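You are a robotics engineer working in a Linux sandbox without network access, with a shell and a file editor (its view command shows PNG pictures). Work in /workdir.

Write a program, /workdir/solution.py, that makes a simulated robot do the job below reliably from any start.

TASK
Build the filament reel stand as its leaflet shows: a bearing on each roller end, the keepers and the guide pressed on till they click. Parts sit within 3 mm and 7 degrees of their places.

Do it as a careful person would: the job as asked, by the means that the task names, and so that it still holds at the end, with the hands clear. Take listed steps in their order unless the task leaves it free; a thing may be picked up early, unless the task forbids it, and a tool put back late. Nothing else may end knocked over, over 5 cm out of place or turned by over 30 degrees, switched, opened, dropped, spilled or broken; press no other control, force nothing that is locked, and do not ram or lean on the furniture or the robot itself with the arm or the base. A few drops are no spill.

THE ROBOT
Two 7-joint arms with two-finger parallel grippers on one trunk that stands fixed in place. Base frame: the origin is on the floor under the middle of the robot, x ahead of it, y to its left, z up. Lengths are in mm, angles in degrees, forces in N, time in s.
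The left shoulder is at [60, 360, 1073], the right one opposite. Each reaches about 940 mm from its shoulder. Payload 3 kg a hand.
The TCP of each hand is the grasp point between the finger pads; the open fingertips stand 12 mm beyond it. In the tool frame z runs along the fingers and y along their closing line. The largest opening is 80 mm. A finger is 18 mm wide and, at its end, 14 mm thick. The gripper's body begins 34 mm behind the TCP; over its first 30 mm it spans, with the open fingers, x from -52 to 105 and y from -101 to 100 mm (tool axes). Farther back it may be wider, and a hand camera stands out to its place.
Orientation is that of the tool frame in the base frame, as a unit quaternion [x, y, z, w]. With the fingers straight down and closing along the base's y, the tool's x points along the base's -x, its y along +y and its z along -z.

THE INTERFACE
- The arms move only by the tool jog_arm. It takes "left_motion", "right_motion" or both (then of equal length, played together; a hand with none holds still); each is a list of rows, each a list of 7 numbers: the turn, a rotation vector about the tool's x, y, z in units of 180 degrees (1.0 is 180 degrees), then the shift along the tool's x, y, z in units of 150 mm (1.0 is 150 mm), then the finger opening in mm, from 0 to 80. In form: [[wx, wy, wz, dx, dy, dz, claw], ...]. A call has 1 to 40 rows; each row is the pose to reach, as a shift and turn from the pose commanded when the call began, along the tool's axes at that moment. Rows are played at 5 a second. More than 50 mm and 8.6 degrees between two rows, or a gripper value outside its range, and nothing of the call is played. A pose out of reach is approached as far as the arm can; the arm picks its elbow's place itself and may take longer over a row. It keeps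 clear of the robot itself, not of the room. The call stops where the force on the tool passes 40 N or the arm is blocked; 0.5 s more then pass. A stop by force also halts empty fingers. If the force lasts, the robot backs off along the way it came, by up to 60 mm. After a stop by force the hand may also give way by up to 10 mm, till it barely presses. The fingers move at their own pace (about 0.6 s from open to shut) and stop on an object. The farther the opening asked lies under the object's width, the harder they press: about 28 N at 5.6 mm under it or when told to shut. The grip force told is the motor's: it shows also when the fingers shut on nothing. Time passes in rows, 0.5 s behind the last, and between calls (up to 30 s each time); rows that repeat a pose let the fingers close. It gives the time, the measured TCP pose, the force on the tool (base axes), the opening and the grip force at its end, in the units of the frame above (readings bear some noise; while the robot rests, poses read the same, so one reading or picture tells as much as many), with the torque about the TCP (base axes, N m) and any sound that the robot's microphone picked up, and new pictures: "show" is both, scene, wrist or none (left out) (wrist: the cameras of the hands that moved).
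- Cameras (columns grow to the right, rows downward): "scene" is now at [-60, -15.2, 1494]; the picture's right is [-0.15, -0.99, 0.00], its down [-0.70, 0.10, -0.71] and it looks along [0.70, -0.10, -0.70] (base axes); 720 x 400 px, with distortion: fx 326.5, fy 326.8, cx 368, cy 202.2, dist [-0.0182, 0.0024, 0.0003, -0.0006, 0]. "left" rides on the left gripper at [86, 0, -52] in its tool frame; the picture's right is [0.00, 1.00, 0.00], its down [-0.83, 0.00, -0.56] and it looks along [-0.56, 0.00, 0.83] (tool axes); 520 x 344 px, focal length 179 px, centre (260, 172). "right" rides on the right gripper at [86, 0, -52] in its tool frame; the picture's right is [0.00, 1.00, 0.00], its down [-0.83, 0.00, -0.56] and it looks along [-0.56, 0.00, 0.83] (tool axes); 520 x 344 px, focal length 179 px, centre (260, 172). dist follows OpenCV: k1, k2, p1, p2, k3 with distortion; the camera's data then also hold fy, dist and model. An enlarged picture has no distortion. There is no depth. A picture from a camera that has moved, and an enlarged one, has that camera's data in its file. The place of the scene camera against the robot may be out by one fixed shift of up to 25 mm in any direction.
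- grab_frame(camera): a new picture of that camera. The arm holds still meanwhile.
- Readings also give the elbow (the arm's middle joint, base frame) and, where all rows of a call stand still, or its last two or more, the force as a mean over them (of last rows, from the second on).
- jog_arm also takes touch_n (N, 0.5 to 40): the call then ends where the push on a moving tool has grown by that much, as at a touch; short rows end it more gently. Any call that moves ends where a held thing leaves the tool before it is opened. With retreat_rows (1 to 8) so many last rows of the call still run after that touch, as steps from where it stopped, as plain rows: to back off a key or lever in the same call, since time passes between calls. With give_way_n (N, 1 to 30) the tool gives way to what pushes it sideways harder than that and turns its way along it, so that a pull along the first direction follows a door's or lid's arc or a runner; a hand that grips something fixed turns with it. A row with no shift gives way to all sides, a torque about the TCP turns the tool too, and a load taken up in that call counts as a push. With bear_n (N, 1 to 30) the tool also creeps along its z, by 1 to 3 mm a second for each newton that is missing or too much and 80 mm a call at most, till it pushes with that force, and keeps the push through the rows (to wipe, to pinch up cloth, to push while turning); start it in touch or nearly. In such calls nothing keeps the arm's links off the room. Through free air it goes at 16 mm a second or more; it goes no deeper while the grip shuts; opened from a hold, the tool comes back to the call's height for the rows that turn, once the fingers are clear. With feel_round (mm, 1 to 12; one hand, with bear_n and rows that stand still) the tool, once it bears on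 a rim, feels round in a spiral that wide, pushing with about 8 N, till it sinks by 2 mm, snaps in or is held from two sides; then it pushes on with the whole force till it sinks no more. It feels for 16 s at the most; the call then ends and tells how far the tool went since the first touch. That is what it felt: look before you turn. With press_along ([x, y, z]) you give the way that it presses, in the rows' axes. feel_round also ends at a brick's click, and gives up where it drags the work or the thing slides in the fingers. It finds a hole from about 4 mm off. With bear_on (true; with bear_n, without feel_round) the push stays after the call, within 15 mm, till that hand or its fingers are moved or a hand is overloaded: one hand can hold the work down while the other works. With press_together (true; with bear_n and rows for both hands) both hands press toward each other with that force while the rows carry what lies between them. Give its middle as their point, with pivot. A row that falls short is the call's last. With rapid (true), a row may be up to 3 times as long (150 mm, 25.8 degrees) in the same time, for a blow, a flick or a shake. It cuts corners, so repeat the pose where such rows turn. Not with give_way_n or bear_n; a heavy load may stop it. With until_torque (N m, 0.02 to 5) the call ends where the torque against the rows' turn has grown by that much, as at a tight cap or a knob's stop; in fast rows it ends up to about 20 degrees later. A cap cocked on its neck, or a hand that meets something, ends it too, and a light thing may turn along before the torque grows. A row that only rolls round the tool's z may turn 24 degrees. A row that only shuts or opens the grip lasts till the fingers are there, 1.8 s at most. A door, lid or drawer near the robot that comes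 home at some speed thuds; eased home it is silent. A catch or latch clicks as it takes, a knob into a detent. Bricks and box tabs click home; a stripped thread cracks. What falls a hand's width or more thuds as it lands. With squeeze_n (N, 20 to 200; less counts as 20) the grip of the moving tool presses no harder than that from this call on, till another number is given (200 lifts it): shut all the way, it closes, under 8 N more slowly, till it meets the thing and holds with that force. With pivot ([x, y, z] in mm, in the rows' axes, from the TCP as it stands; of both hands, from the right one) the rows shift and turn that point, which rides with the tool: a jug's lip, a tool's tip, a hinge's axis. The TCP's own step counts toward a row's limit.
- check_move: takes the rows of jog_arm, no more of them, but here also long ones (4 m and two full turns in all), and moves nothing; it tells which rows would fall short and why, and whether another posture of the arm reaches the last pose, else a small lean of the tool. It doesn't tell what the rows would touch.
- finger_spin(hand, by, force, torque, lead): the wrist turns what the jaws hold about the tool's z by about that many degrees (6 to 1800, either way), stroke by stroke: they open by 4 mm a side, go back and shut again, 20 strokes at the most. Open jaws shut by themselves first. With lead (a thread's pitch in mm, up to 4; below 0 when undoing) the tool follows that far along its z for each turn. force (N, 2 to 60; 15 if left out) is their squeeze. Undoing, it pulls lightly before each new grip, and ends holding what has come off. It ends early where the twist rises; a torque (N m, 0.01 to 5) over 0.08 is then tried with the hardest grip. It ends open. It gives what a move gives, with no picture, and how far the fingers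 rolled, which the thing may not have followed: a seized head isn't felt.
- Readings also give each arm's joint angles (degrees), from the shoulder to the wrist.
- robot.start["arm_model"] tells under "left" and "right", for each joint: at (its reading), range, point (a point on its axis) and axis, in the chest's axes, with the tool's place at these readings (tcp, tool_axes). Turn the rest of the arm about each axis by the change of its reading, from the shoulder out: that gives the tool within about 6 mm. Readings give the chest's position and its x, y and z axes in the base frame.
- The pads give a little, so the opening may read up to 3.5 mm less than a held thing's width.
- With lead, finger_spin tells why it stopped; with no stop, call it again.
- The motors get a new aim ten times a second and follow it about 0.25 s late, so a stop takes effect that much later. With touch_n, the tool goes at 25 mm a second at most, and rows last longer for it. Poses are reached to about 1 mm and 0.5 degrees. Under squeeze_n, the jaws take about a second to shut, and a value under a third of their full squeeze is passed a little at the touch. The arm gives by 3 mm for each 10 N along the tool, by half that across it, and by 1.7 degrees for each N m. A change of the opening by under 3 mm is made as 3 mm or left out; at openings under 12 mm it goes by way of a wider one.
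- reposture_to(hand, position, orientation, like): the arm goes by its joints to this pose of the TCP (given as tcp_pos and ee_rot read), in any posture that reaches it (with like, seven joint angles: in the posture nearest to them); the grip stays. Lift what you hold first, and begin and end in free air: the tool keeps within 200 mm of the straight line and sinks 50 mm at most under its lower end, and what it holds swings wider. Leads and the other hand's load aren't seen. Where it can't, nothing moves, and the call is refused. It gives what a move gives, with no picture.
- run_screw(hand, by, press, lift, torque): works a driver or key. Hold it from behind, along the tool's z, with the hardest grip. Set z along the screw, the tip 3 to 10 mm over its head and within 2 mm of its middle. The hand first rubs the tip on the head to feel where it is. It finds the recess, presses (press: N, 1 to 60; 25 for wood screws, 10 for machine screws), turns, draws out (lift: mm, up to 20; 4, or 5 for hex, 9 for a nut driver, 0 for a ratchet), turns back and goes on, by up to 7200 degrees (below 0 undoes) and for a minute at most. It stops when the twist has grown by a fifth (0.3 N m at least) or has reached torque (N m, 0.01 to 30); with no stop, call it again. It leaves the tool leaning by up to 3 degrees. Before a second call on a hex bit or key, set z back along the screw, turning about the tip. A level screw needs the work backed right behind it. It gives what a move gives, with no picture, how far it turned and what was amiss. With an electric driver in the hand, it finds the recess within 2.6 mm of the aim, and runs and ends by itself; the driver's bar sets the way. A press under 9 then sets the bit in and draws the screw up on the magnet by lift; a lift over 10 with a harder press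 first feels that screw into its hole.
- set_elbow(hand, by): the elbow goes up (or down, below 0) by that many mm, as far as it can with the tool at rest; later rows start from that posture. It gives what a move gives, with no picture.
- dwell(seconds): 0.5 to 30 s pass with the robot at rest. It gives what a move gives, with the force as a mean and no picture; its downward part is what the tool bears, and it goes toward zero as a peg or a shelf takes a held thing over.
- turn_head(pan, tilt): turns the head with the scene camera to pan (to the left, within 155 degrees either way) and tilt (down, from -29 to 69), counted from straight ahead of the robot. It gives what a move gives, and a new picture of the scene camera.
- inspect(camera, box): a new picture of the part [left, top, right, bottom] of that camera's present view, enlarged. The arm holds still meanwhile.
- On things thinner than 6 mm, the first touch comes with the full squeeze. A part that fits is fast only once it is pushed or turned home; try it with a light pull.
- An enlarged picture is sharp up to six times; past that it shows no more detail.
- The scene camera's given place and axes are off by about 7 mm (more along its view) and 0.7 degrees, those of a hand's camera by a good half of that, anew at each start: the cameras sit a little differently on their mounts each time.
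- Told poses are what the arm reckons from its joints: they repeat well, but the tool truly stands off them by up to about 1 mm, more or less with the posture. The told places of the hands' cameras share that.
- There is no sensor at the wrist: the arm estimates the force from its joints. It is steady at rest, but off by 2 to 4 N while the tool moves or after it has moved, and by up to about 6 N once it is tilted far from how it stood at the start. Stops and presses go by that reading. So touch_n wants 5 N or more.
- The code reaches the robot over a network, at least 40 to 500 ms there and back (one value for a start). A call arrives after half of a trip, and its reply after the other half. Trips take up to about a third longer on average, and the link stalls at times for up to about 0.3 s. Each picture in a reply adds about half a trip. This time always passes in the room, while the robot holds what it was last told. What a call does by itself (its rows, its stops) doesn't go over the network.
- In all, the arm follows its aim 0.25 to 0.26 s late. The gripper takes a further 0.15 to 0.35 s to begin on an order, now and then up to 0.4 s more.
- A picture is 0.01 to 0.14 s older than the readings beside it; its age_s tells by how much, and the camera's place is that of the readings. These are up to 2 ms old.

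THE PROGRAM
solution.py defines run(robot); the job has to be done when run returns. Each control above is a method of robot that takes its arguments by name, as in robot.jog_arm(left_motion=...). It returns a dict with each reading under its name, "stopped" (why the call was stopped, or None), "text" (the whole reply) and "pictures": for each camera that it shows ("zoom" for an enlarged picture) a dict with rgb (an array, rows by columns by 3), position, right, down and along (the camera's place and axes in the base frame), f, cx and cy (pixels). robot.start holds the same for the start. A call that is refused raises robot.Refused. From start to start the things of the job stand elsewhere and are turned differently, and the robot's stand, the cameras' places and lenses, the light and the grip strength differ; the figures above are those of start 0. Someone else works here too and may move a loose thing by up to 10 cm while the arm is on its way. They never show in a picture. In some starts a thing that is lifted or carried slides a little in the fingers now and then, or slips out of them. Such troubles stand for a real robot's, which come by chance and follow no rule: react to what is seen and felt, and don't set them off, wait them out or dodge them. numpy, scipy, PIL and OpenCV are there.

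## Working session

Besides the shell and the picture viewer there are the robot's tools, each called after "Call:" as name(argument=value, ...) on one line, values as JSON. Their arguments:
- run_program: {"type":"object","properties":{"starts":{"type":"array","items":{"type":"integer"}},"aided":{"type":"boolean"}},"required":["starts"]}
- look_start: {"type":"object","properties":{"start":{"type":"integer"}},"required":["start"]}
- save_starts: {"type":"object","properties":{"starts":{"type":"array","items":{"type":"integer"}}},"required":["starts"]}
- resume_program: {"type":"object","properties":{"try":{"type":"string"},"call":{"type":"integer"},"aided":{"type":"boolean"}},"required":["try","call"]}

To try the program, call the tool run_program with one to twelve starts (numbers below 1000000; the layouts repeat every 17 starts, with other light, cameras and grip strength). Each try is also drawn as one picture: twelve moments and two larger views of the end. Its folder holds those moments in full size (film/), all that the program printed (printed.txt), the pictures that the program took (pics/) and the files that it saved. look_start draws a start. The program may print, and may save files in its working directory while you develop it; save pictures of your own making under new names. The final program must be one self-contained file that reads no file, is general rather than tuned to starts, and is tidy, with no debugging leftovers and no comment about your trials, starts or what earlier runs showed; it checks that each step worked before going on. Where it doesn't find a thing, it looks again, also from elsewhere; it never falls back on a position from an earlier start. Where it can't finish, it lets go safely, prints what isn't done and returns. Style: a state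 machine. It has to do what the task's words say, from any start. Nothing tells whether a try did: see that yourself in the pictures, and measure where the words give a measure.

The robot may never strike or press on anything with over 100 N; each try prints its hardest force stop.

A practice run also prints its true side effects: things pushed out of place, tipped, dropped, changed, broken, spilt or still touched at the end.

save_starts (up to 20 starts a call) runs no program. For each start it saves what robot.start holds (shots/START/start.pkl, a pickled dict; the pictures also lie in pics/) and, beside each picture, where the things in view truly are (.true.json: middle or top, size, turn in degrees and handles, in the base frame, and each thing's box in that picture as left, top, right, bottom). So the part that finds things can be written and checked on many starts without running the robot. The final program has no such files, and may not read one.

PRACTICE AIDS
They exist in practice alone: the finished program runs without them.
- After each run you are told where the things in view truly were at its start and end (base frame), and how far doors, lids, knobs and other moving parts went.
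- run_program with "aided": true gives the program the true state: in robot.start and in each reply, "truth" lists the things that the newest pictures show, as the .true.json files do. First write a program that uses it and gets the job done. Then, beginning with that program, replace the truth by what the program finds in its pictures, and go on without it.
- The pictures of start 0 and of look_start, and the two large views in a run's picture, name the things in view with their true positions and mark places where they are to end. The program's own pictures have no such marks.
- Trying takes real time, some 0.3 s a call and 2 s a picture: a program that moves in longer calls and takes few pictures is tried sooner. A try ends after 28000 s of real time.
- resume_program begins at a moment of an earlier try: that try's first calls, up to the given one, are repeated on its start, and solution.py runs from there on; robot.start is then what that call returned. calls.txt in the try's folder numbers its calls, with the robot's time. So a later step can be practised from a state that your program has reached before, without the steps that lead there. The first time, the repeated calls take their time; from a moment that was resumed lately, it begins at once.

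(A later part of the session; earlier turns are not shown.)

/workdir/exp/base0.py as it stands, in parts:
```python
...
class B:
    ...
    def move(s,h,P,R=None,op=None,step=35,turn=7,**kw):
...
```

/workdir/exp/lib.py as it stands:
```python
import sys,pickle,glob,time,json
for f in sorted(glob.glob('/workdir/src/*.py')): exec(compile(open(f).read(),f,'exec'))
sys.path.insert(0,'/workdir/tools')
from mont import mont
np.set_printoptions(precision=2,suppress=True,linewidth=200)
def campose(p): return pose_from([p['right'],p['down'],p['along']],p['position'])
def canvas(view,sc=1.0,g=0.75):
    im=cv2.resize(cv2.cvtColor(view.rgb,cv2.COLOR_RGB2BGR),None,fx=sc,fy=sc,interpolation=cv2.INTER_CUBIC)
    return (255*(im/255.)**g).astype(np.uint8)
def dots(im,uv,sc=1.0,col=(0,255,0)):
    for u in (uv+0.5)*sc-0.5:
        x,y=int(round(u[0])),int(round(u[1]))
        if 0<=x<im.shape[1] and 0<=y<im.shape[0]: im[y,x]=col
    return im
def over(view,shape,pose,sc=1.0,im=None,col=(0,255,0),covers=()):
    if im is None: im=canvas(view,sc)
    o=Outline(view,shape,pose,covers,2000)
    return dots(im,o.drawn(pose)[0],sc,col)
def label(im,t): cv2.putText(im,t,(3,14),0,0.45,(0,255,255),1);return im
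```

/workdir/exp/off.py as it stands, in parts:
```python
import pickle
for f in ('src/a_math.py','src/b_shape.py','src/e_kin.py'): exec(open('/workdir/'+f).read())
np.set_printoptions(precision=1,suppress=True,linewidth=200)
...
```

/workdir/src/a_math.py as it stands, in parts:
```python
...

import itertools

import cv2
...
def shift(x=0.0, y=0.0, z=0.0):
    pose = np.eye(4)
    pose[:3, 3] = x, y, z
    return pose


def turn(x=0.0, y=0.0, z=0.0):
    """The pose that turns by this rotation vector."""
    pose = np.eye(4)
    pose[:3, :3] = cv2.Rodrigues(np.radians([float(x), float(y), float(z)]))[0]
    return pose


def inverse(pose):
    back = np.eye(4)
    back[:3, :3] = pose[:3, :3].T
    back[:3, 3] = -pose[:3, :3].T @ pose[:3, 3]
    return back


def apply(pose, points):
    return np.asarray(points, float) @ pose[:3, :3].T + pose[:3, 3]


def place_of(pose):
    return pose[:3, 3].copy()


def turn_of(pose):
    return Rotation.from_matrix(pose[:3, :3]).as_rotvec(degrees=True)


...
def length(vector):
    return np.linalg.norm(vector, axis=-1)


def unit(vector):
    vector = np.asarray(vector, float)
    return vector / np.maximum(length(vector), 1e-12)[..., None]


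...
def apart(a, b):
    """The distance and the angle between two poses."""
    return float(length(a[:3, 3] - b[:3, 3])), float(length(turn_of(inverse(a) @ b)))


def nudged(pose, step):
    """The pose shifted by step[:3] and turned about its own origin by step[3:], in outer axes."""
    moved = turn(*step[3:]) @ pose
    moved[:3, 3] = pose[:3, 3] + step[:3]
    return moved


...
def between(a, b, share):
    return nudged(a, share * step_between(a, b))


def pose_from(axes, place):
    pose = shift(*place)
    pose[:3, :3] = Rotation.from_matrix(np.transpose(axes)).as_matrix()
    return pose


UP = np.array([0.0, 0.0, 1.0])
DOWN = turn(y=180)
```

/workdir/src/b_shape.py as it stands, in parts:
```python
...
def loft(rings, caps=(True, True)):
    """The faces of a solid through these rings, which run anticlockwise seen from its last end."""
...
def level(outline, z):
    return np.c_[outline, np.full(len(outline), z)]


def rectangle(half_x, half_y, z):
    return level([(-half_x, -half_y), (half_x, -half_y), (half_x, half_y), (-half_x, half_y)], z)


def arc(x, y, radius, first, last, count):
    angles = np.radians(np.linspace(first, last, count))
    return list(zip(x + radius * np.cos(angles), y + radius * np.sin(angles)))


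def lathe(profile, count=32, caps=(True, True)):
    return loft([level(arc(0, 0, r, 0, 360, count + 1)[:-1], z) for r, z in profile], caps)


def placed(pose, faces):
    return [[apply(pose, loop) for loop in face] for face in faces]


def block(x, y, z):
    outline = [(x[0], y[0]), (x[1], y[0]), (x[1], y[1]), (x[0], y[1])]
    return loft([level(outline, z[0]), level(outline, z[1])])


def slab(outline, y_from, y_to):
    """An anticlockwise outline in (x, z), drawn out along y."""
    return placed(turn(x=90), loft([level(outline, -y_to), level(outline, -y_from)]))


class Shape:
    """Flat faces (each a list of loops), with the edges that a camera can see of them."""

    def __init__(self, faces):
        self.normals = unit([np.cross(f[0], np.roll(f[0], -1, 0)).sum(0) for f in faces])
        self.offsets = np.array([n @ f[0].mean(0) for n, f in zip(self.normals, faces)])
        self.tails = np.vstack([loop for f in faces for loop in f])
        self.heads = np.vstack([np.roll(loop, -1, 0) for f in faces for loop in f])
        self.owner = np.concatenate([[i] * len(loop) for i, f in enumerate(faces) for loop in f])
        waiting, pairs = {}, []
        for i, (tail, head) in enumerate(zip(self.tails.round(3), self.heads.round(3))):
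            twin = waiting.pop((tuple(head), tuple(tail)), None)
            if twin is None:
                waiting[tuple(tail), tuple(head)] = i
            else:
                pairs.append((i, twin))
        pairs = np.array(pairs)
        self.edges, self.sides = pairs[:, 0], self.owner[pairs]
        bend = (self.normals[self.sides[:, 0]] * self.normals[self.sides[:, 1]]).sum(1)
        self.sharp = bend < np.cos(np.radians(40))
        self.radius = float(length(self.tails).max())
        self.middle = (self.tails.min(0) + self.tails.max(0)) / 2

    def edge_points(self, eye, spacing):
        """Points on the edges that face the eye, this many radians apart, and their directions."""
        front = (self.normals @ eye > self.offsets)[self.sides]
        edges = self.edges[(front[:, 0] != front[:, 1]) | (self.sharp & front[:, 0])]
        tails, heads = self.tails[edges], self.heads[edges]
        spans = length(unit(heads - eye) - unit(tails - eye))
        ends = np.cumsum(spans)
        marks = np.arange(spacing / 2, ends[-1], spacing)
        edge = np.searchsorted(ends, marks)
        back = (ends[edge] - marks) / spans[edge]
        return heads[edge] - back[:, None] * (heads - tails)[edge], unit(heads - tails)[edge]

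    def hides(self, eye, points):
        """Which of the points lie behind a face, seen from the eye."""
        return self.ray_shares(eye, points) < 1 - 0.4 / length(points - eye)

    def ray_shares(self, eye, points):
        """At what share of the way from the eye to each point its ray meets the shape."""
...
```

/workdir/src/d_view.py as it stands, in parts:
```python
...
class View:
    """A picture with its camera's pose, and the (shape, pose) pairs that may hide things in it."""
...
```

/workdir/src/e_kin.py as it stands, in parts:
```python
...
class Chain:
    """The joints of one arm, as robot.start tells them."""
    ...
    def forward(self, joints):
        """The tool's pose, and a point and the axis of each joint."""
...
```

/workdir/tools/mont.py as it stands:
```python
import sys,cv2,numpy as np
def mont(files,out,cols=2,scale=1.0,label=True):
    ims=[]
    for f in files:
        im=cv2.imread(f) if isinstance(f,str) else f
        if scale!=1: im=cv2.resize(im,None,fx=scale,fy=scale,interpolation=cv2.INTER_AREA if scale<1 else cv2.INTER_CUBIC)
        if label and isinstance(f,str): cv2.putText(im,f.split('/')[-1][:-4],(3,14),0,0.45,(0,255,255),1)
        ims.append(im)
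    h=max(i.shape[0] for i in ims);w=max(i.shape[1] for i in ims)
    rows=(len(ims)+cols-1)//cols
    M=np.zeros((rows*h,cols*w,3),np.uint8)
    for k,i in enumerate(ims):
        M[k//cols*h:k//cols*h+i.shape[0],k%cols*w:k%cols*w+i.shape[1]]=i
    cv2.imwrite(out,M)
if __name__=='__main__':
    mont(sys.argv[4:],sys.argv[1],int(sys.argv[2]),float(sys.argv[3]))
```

View /workdir/view/a.png

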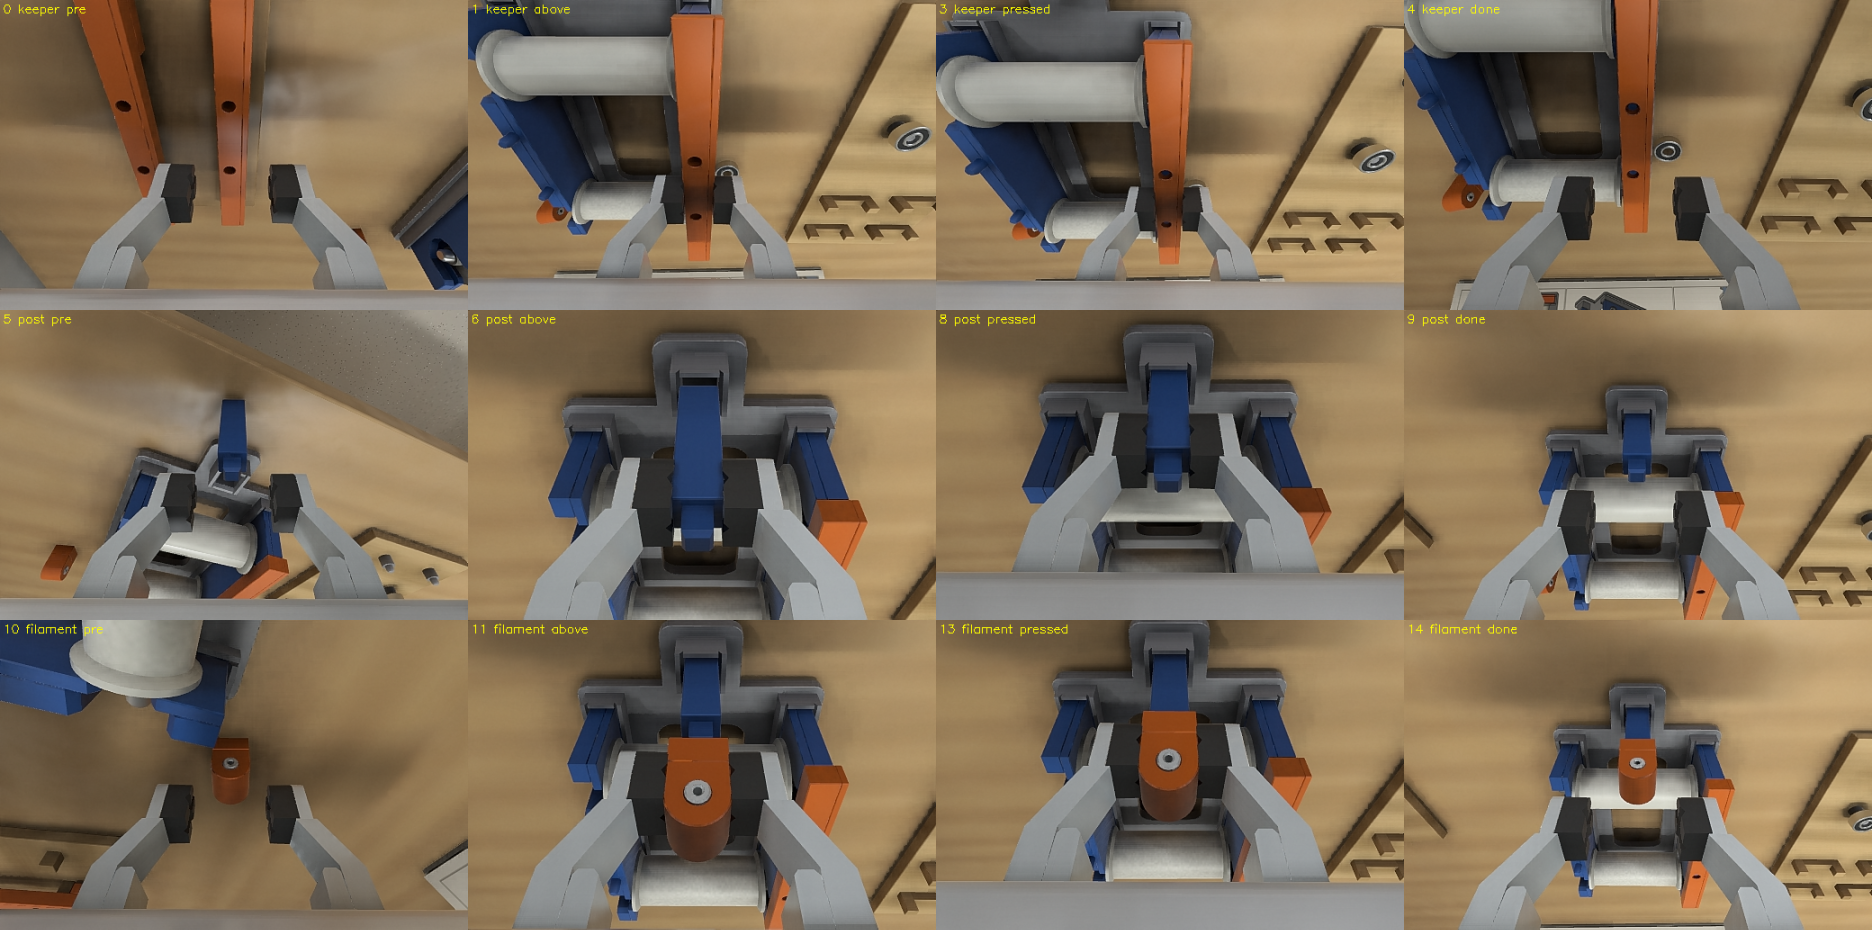

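```bash
cd /workdir; python - <<'E'
s=open('src/b_shape.py').read()
s=s.replace('''class Shape:
    """Flat''','''def plate(loops, z_from, z_to):
    """An anticlockwise outline followed by clockwise holes, drawn out along z."""
    faces = [[level(loop, z_to) for loop in loops], [level(loop[::-1], z_from) for loop in loops]]
    for loop in loops:
        faces += loft([level(loop, z_from), level(loop, z_to)], (False, False))
    return faces


def box_corners(low, high):
    return np.array(list(itertools.product(*zip(low, high))), float)


def spaced_along(tails, heads, spans, spacing):
    """Evenly spaced points along segments of these spans, and the segments' directions."""
    ends = np.cumsum(spans)
    marks = np.arange(spacing / 2, spans.sum(), spacing)
    segment = np.minimum(np.searchsorted(ends, marks), len(ends) - 1)
    back = (ends[segment] - marks) / spans[segment]
    return heads[segment] - back[:, None] * (heads - tails)[segment], unit(heads - tails)[segment]


class Wires:
    """Bare edges, given as (tail, head) pairs, that hide nothing."""

    def __init__(self, segments):
        self.tails, self.heads = np.array(segments, float).transpose(1, 0, 2)

    def edge_points(self, eye, spacing):
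        spans = length(unit(self.heads - eye) - unit(self.tails - eye))
        return spaced_along(self.tails, self.heads, spans, spacing)

    def hides(self, eye, points):
        return np.zeros(len(points), bool)


def circles(radii, z):
    rings = [level(arc(0, 0, radius, 0, 360, 49), z) for radius in radii]
    return Wires([pair for ring in rings for pair in zip(ring, ring[1:])])


class Group:
    """Several (shape, pose) pairs taken as one rigid shape."""

    def __init__(self, members):
        self.members = [(shape, pose, inverse(pose)) for shape, pose in members]

    def edge_points(self, eye, spacing):
        points, ways = [], []
        for shape, pose, back in self.members:
            own_points, own_ways = shape.edge_points(apply(back, eye), spacing)
            points.append(apply(pose, own_points))
            ways.append(own_ways @ pose[:3, :3].T)
        return np.vstack(points), np.vstack(ways)

    def hides(self, eye, points):
        return np.any([shape.hides(apply(back, eye), apply(back, points))
                       for shape, _, back in self.members], 0)


class Shape:
    """Flat''')
a=s.index("        tails, heads = self.tails[edges], self.heads[edges]");b=s.index("    def hides(self, eye, points):\n        \"\"\"Which")
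s=s[:a]+'''        tails, heads = self.tails[edges], self.heads[edges]
        return spaced_along(tails, heads, length(unit(heads - eye) - unit(tails - eye)), spacing)

'''+s[b:]
s=s.replace('''        self.radius = float(length(self.tails).max())
        self.middle = (self.tails.min(0) + self.tails.max(0)) / 2
''','''        self.low, self.high = self.tails.min(0), self.tails.max(0)
        self.middle, self.corners = (self.low + self.high) / 2, box_corners(self.low, self.high)
        self.vertices = np.unique(self.tails.round(2), axis=0)

    @functools.cached_property
    def cloud(self):
        """Points a few millimetres apart on all edges and on the upper side."""
        points = spaced_along(self.tails, self.heads, length(self.heads - self.tails), 2.0)[0]
        eye = self.middle + 900 * UP
        grid = np.mgrid[self.low[0]:self.high[0]:7, self.low[1]:self.high[1]:7].reshape(2, -1).T
        rays = level(grid, self.middle[2]) - eye
        shares = self.ray_shares(eye, eye + rays)
        met = shares < np.inf
        points = np.vstack([self.vertices, points, eye + rays[met] * shares[met, None]])
        return points[np.unique(points // 4, axis=0, return_index=True)[1]]
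''')
open('src/b_shape.py','w').write(s)
s=open('src/a_math.py').read().replace("import itertools\n","import functools\nimport itertools\nfrom dataclasses import dataclass, field\n")
open('src/a_math.py','w').write(s)
E
cat > src/c_parts.py <<'E'


# ---------------------------------------------------------------- the parts of the kit

TABLE = 740.0


def base_shape():
    """On its feet, the middle of the plate at the origin, the socket's tab toward +x."""
    def rounded(x, y, radius, quarters):
        signs = [(-1, -1), (1, -1), (1, 1), (-1, 1)]
        return [point for q in quarters
                for point in arc(signs[q][0] * (x - radius), signs[q][1] * (y - radius), radius,
                                 180 + 90 * q, 270 + 90 * q, 5)]

    def well(x, y, top):
        return loft([rectangle(x + wider, y + wider, z) for wider, z in
                     [(3.5, 8), (3.5, top), (1.35, top), (0, top - 3), (0, 8.02)]])

    outline = (rounded(88, 61.7, 6, (0, 1)) + [(88, -19)] + rounded(122, 19, 6, (1, 2))
               + [(88, 19)] + rounded(88, 61.7, 6, (2, 3)))
    faces = plate([outline, rounded(62, 24, 10, range(4))[::-1]], 2.3, 8)
    for y in (-48, 48):
        faces += placed(shift(y=y), well(80.4, 6.3, 17))
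    return Shape(faces + placed(shift(106), well(7.28, 7.28, 22)))


def cheek_shape():
    """Upright, with the bearing pockets toward +y."""
    def outline(half_width, height):
        points = [(-80, 0.1), (80, 0.1), (80, 39.9)]
        for x in (55, -55):
            points += [(x + half_width + 1.9, 39.9), (x + half_width, 36.9)]
            points += arc(x, height, half_width / np.cos(np.radians(15)), -15, -165, 6)
            points += [(x - half_width, 36.9), (x - half_width - 1.9, 39.9)]
        return points + [(-80, 39.9)]

    faces = slab(outline(6.27, 25.85), -6, -2.4) + slab(outline(11.28, 25.55), -2.39, 6)
    for x in (-22, 22):
        faces += placed(shift(x), lathe([(2.97, 39.9), (2.97, 45.75), (2, 47)], 16))
    return Shape(faces)


def roller_shape():
    half = [(14, 37), (17, 38.9), (17, 41), (5.8, 41), (5.8, 46.3), (3.9, 46.3), (3.9, 52.5),
            (2.7, 54)]
    return Shape(lathe([(radius, -z) for radius, z in half[::-1]] + half, 24))


def bearing_shape():
    half = [(11, 3.4), (9.5, 3.4), (9.5, 3.3), (6.1, 3.3), (6.1, 3.4), (4.1, 3.4)]
    lower = [(radius, -z) for radius, z in half[::-1]]
    return Shape(lathe(lower + half + lower[:1], 32, (False, False)))


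def keeper_shape():
    """The underside between its holes at the origin, the tabs toward +y."""
    holes = [arc(x, 0, 3.28, 360, 0, 17)[:-1] for x in (-22, 22)]
    faces = plate([[(-80, -6), (80, -6), (80, 9.27), (-80, 9.27)], *holes], 0, 8.5)
    for x in (-55, 55):
        faces += block((x - 12.1, x + 12.1), (6.4, 9.27), (-7.1, -0.01))
    return Shape(faces)


def post_shape():
    return Shape(loft([rectangle(half, half, z) for half, z in
                       [(7, 0), (7, 45.9), (4.05, 45.9), (4.05, 51.2), (3.1, 54)]]))


def guide_shape():
    """Upright, with the eyelet along x."""
    body = placed(turn(z=90), slab([(-9, 0), (9, 0)] + arc(0, 18.8, 9, 0, 180, 13), -9, 9))
    return Shape(body + placed(shift(z=19.2) @ turn(y=90), lathe([(3.55, -9.9), (3.55, 9.9)], 16)))


def roller_board_shape():
    faces = block((-130, 130), (-68, 68), (0, 8))
    for x, y in itertools.product((-105, -50), (-32, 32)):
        faces += placed(shift(x, y), lathe([(7, 8), (7, 18), (3.7, 18), (3.7, 24)], 12))
    for x, y in itertools.product((37, 87), (-35, 35)):
        faces += block((x - 4, x + 4), (y - 20, y + 20), (8, 24))
    return Shape(faces)


def keeper_board_shape():
    faces = block((-88, 88), (-42, 42), (0, 8))
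    for x, y in itertools.product((-36, 36), (-24, 24)):
        faces += block((x - 5, x + 5), (y - 6, y + 6), (8, 20.5))
    return Shape(faces)


@dataclass(eq=False)
class Grasp:
    """The tool's pose in a part's frame. Not every grasp that moves a part can also seat it."""
    pose: np.ndarray
    width: float
    cost: float
    seats: bool = True
    by_corner: bool = False


def grasp_fan(frame, width, tilts, cost=0.0, steepest=50):
    """Grasps at the frame's origin that close along its y and lean about it, away from its z."""
    return [Grasp(frame @ DOWN @ turn(y=tilt), width, cost + abs(tilt) / 15, abs(tilt) <= steepest)
            for tilt in tilts]


@dataclass(eq=False)
class Kind:
    """A sort of part.

    twins: the turns that leave it looking the same; rests: the turns in which it can lie, the
    usual one first; perch: the height of its origin on its board; entry: how deep it goes home.
    """
    name: str
    shape: Shape
    colour: str = ""
    twins: list = field(default_factory=lambda: [turn()])
    rests: list = field(default_factory=lambda: [turn()])
    grasps: list = field(default_factory=list)
    perch: float = 0.0
    entry: float = 0.0
    press: float = 0.0
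    clicks: bool = False

    @property
    def is_round(self):
        return len(self.twins) > 4

    def lying(self, rest, floor=TABLE):
        return shift(z=floor - apply(rest, self.shape.vertices)[:, 2].min()) @ rest


HALF_TURNS = [turn(), turn(z=180)]
ALL_ROUND = [turn(z=z) @ turn(x=x) for x in (0, 180) for z in range(0, 360, 15)]
ON_SIDES = [turn(x=90), turn(x=-90)]
LEANS = (0, 10, -10, 20, -20, 30, -30, 40, 50)
ALL_LEANS = LEANS + (-40, 60, -60, 75, -75, 90, -90, 120, -120, 135, -135)
PAD_CORNER = np.array([-8.5, 0.0, 11.3])
CORNER_BITE = 2.4

BASE = Kind("base", base_shape(), "grey")
CHEEK = Kind("cheek", cheek_shape(), "blue", rests=[turn(), *ON_SIDES], entry=9, press=10)
ROLLER = Kind("roller", roller_shape(), "white", ALL_ROUND, [turn(y=90)], perch=30, entry=20)
BEARING = Kind("bearing", bearing_shape(), "black", ALL_ROUND, [turn(), turn(y=90)], perch=21.5)
KEEPER = Kind("keeper", keeper_shape(), "orange", perch=20.5, entry=7.1, press=30, clicks=True,
              rests=[turn(), turn(x=30), *ON_SIDES, turn(x=180)])
POST = Kind("post", post_shape(), "blue", [turn(z=z) for z in range(0, 360, 90)],
            [turn(), turn(y=90)], entry=14, press=10)
GUIDE = Kind("guide", guide_shape(), "orange", HALF_TURNS, [turn(), turn(x=90), turn(y=87)],
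             entry=8, press=26, clicks=True)
ROLLER_BOARD = Kind("roller board", roller_board_shape())
KEEPER_BOARD = Kind("keeper board", keeper_board_shape())

for half_turn in HALF_TURNS:
    for along in (0, -34, 34):
        CHEEK.grasps += grasp_fan(shift(along, 0, 35) @ half_turn, 12, LEANS, abs(along) / 20)
    KEEPER.grasps += grasp_fan(shift(0, 1.6, 12) @ half_turn, 15.3, LEANS)
ROLLER.grasps += grasp_fan(turn(y=-90) @ shift(z=3), 28, LEANS)
POST.grasps += grasp_fan(shift(z=41), 14, ALL_LEANS, steepest=60)
GUIDE.grasps += grasp_fan(shift(z=14), 18, ALL_LEANS, steepest=60)
GUIDE.grasps += grasp_fan(shift(z=14) @ turn(z=90), 18.5, ALL_LEANS, 1.5, steepest=60)
BEARING.grasps += grasp_fan(shift(z=10), 22, LEANS[:5], steepest=-1)
BEARING.grasps += [Grasp(shift(z=3.5 - CORNER_BITE) @ DOWN @ turn(y=tilt) @ shift(*-PAD_CORNER),
                         22, abs(tilt - 55) / 5, by_corner=True) for tilt in (55, 50, 60)]

# The leaflet's steps: a kind of part, and its places in the base's frame.
STEPS = [
    (CHEEK, [side @ shift(0, 48, 8) for side in HALF_TURNS]),
    (ROLLER, [shift(x, 0, 33.6) @ turn(z=90) @ turn(y=90) for x in (-55, 55)]),
    (BEARING, [side @ shift(x, 50.2, 33.6) @ turn(z=90) @ turn(y=90)
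               for side in HALF_TURNS for x in (-55, 55)]),
    (KEEPER, [side @ shift(0, 48, 48) for side in HALF_TURNS]),
    (POST, [shift(106, 0, 8)]),
    (GUIDE, [shift(106, 0, 54)]),
]
E
cat > src/f_hand.py <<'E'


# ---------------------------------------------------------------- one hand with its camera

class Setback(Exception):
    """Something did not go as planned."""


PALM = [((-32, -103, -100), (32, 103, -34)), ((-53, -20, -86), (-26, 20, -37)),
        ((30, -13, -92), (100, 13, -70)), ((79, -14, -75), (106, 14, -47))]
FINGER = [((-8.8, 0, -6), (8.8, 15, 12)), ((-10, 8, -16), (10, 22, -6)),
          ((-11, 13, -34), (11, 28, -16))]
FINGER_EDGES = np.array([
    [(7.52, 2, 10.5), (7.52, 11, 10.6)], [(8.69, 9.39, 8), (8.7, 9.37, -4.9)],
    [(8.6, 14.27, 8), (8.55, 14.38, -4.5)], [(8.71, 0.6, -5.52), (8.71, 7.5, -5.52)],
    [(-8.7, 1.5, -5.6), (-8.7, 7, -5.6)], [(8.65, 15.52, -5.61), (9.89, 23.65, -19.72)],
    [(-9.21, 8.22, -6.34), (-9.99, 13.32, -15.14)], [(8, 7.98, -5.94), (-8, 7.98, -5.94)],
    [(8.78, 8.3, -6.46), (9.98, 16.23, -20.32)]])


def both_fingers(pairs, opening):
    """Pairs of points on one finger, as they lie on both fingers at this opening."""
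    one = np.array(pairs, float) + (0, opening / 2, 0)
    return np.vstack([one, one * (1, -1, 1)])


def finger_boxes(opening):
    return np.sort(both_fingers(FINGER, opening), axis=1)


def camera_pose(picture):
    return pose_from([picture["right"], picture["down"], picture["along"]], picture["position"])


class Hand:
    """Moves one arm. aim is the commanded pose of the tool, pose the measured one."""

    def __init__(self, robot, side):
        start = robot.start
        self.robot, self.side = robot, side
        self.chain = Chain(start["arm_model"][side],
                           pose_from(start["chest axes"], start["chest position"]))
        self.load = None
        self.clicked = False
        self.note(start)
        self.aim, self.opening = self.pose, min(self.width, 80.0)
        picture = start["pictures"][side]
        self.mount = inverse(self.pose) @ camera_pose(picture)
        self.lens = View(picture, np.eye(4))

    def note(self, reply):
        def read(name):
            return reply[f"{self.side}_{name}"]

        self.pose = pose_from(Rotation.from_quat(read("ee_rot")).as_matrix().T, read("tcp_pos"))
        self.joints, self.width = np.array(read("joint angles")), read("opening")
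        self.stopped = reply.get("stopped")
        self.clicked |= any(line.startswith("heard") and ("snap" in line or "click" in line)
                            for line in reply.get("text", "").splitlines())

    def play(self, poses, **options):
        """Goes through these poses; tells whether a touch ended the move."""
        for first in range(0, len(poses), 40):
            batch = poses[first:first + 40]
            moves = [inverse(self.aim) @ pose for pose in batch]
            rows = [np.r_[turn_of(m) / 180, place_of(m) / 150, self.opening].tolist() for m in moves]
            self.note(self.robot.jog_arm(**{f"{self.side}_motion": rows}, **options))
            self.arrive(batch[-1], may_stop=bool(options))
            if self.stopped:
                return True
        return False

    def arrive(self, target, may_stop=False):
        self.aim = self.pose if self.stopped else target
        if self.load and self.width < self.load.grasp.width - 3.5:
            name, self.load = self.load.thing.kind.name, None
            raise Setback(f"the {name} left the {self.side} hand")
        if self.stopped and not may_stop:
            raise Setback(self.stopped)

    def line(self, start, target, pace=30.0, spin=6.0):
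        distance, angle = apart(start, target)
        count = int(max(1, np.ceil(distance / pace), np.ceil(angle / spin)))
        return [between(start, target, (k + 1) / count) for k in range(count)]

    def go(self, target, pace=30.0, **options):
        return self.play(self.line(self.aim, target, pace), **options)

    def settle(self, target, back=UP):
        """Goes to a target nearby by a small detour, since the arm ignores tiny steps."""
        detour = nudged(target, np.r_[2.5 * back, 1.2 * back])
        self.play(self.line(self.aim, detour, 12) + [target])

    def back_off(self, offset, pace=20.0):
        """Leaves a contact, after which the commanded pose is known only roughly."""
        self.go(shift(*offset) @ self.aim, pace)
        self.aim = self.pose

    def press(self, force):
        self.aim = self.pose
        self.play([self.aim] * 6, bear_n=force, give_way_n=4,
                  press_along=(-UP @ self.pose[:3, :3]).tolist())
        self.aim = self.pose

    def grip(self, opening):
        if opening > self.width:
            self.load = None
        if opening != self.opening:
            self.opening = float(opening)
            self.play([self.aim])

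    def swing(self, target, joints):
        self.note(self.robot.reposture_to(
            hand=self.side, position=place_of(target).tolist(), like=joints.tolist(),
            orientation=Rotation.from_matrix(target[:3, :3]).as_quat().tolist()))
        self.arrive(target)

    def look(self, points, margin=6.0):
        """An enlarged view of these points, with a margin in pixels of the whole picture."""
        eye, whole = self.pose @ self.mount, self.lens.size
        pixels = np.clip(self.lens.pixels(apply(inverse(eye), points)), 0, whole)
        share = np.clip(((np.ptp(pixels, axis=0) + 2 * margin) / whole).max(), 1 / 6, 1)
        corner = (pixels.min(0) + pixels.max(0) - share * whole) / 2
        corner = np.clip(corner, 0, (1 - share) * whole)
        box = np.r_[corner, corner + share * whole].round().astype(int).tolist()
        picture = self.robot.inspect(camera=self.side, box=box)["pictures"]["zoom"]
        boxes = [*finger_boxes(self.width + 1) + [(-0.7, 0, -0.7), (0.7, 0, 0)],
                 ((-24, -103, -50), (24, 103, -33))]
        gripper = Shape([face for low, high in boxes for face in block(*zip(low, high))])
        return View(picture, eye, [(gripper, self.pose)])

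    def calibrate(self):
        """Finds where the camera really sits, from how it sees the open fingers."""
        self.grip(80)
        sights = []
        for edges in np.split(both_fingers(FINGER_EDGES, self.width), 2):
            view = self.look(apply(self.pose, edges[:5].reshape(-1, 3)), margin=22)
            view.covers.clear()
            sights.append((view, Wires(edges)))
        fit = Fit(sights, self.pose, (4.5, 4.5, 4.5, 0.4, 0.4, 0.4), self.pose, effort=30000)
        if fit.score > 0.65:
            self.mount = inverse(fit.pose) @ self.pose @ self.mount
        return fit.score > 0.65
E
python - <<'E'
exec(open('/workdir/exp/lib.py').read())
st=pickle.load(open('/workdir/shots/9/start.pkl','rb'))
ch=Chain(st['arm_model']['right'],shift(*st['chest position']))
print(ch.at,ch.axes)
T,P,A=ch.forward(np.array([22,-32.4,-17.4,150.1,-16.7,60.1,16.9]));print(P,A)
for k in (BASE,CHEEK,ROLLER,BEARING,KEEPER,POST,GUIDE,ROLLER_BOARD,KEEPER_BOARD): print(k.name,len(k.shape.cloud),len(k.grasps))
print(np.array([[*pickle.load(open(f'/workdir/shots/{s}/start.pkl','rb'))['left_tcp_pos'],*pickle.load(open(f'/workdir/shots/{s}/start.pkl','rb'))['right_tcp_pos']] for s in range(0,17,2)]))
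M=pose_from([(0,1,0),(-0.827,0,-0.562),(-0.562,0,0.827)],(86.3,0,-52.2))
S=pickle.load(open('runs/019_start9/shots.pkl','rb'));ims=[]
for i,k,W in ((4,ROLLER_BOARD,shift(750,127,740)@turn(z=-1)),(10,KEEPER_BOARD,shift(668,-350,740)@turn(z=7))):
    v=View(S[i]['pic'],S[i]['pose']@nudged(M,np.array([1.25,0.98,-5.18,0.07,0.45,-0.31])));ims.append(over(v,k.shape,W,1.7))
S=pickle.load(open('runs/004_start1/shots.pkl','rb'))
for i,k,W in ((22,ROLLER_BOARD,shift(681,146,740)@turn(z=-2)),(8,KEEPER_BOARD,shift(656,-368,740))):
    v=View(S[i]['pic'],campose(S[i]['pic']));f=Fit([(v,k.shape)],W,(5,5,3,.5,.5,1));print(f.score);ims.append(over(v,k.shape,f.pose,1.7))
mont(ims,'view/a.png',2)
E
```

```text
[  7.26  -5.5    5.27 138.34   0.69  47.14  12.07] [[ 0.    0.    1.  ]
 [-0.13  0.99  0.  ]
 [-0.1  -0.01  1.  ]
 [-0.22  0.98 -0.01]
 [ 0.72  0.15 -0.68]
 [-0.21  0.98  0.  ]
 [-0.    0.   -1.  ]]
[[  60.   -359.9  1073.  ]
 [  60.   -359.9  1073.  ]
 [ -96.94 -423.29 1339.79]
 [ -26.14 -421.31 1381.96]
 [ 344.75 -356.26 1270.01]
 [ 344.75 -356.26 1270.01]
 [ 434.48 -342.24 1165.46]] [[ 0.    0.    1.  ]
 [-0.37  0.93  0.  ]
 [-0.5  -0.2   0.84]
 [-0.12  0.98  0.16]
 [ 0.86  0.19 -0.48]
 [-0.26  0.96 -0.09]
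 [ 0.05 -0.09 -1.  ]]
base 1713 0
cheek 456 54
roller 668 9
bearing 64 8
keeper 312 18
post 82 20
guide 130 40
roller board 1525 0
keeper board 659 0
[[ 592.5  199.9 1017.   466.9 -293.1 1084.4]
 [ 527.6  154.1 1003.   579.6 -328.9 1011.7]
 [ 620.5  270.8 1051.1  565.  -234.8 1076.3]
 [ 525.8   88.3 1038.3  565.4 -354.1 1075.3]
 [ 515.8  106.9  999.4  473.8 -249.2 1025.6]
 [ 531.5  129.  1020.9  527.2 -356.7  998.4]
 [ 656.   222.7 1037.7  546.  -244.9 1084.7]
 [ 580.7  203.6  997.   597.1 -279.7 1051.6]
 [ 478.5   80.  1008.3  453.  -251.  1030.2]]
0.3443259569997353
0.38433168201209394
```

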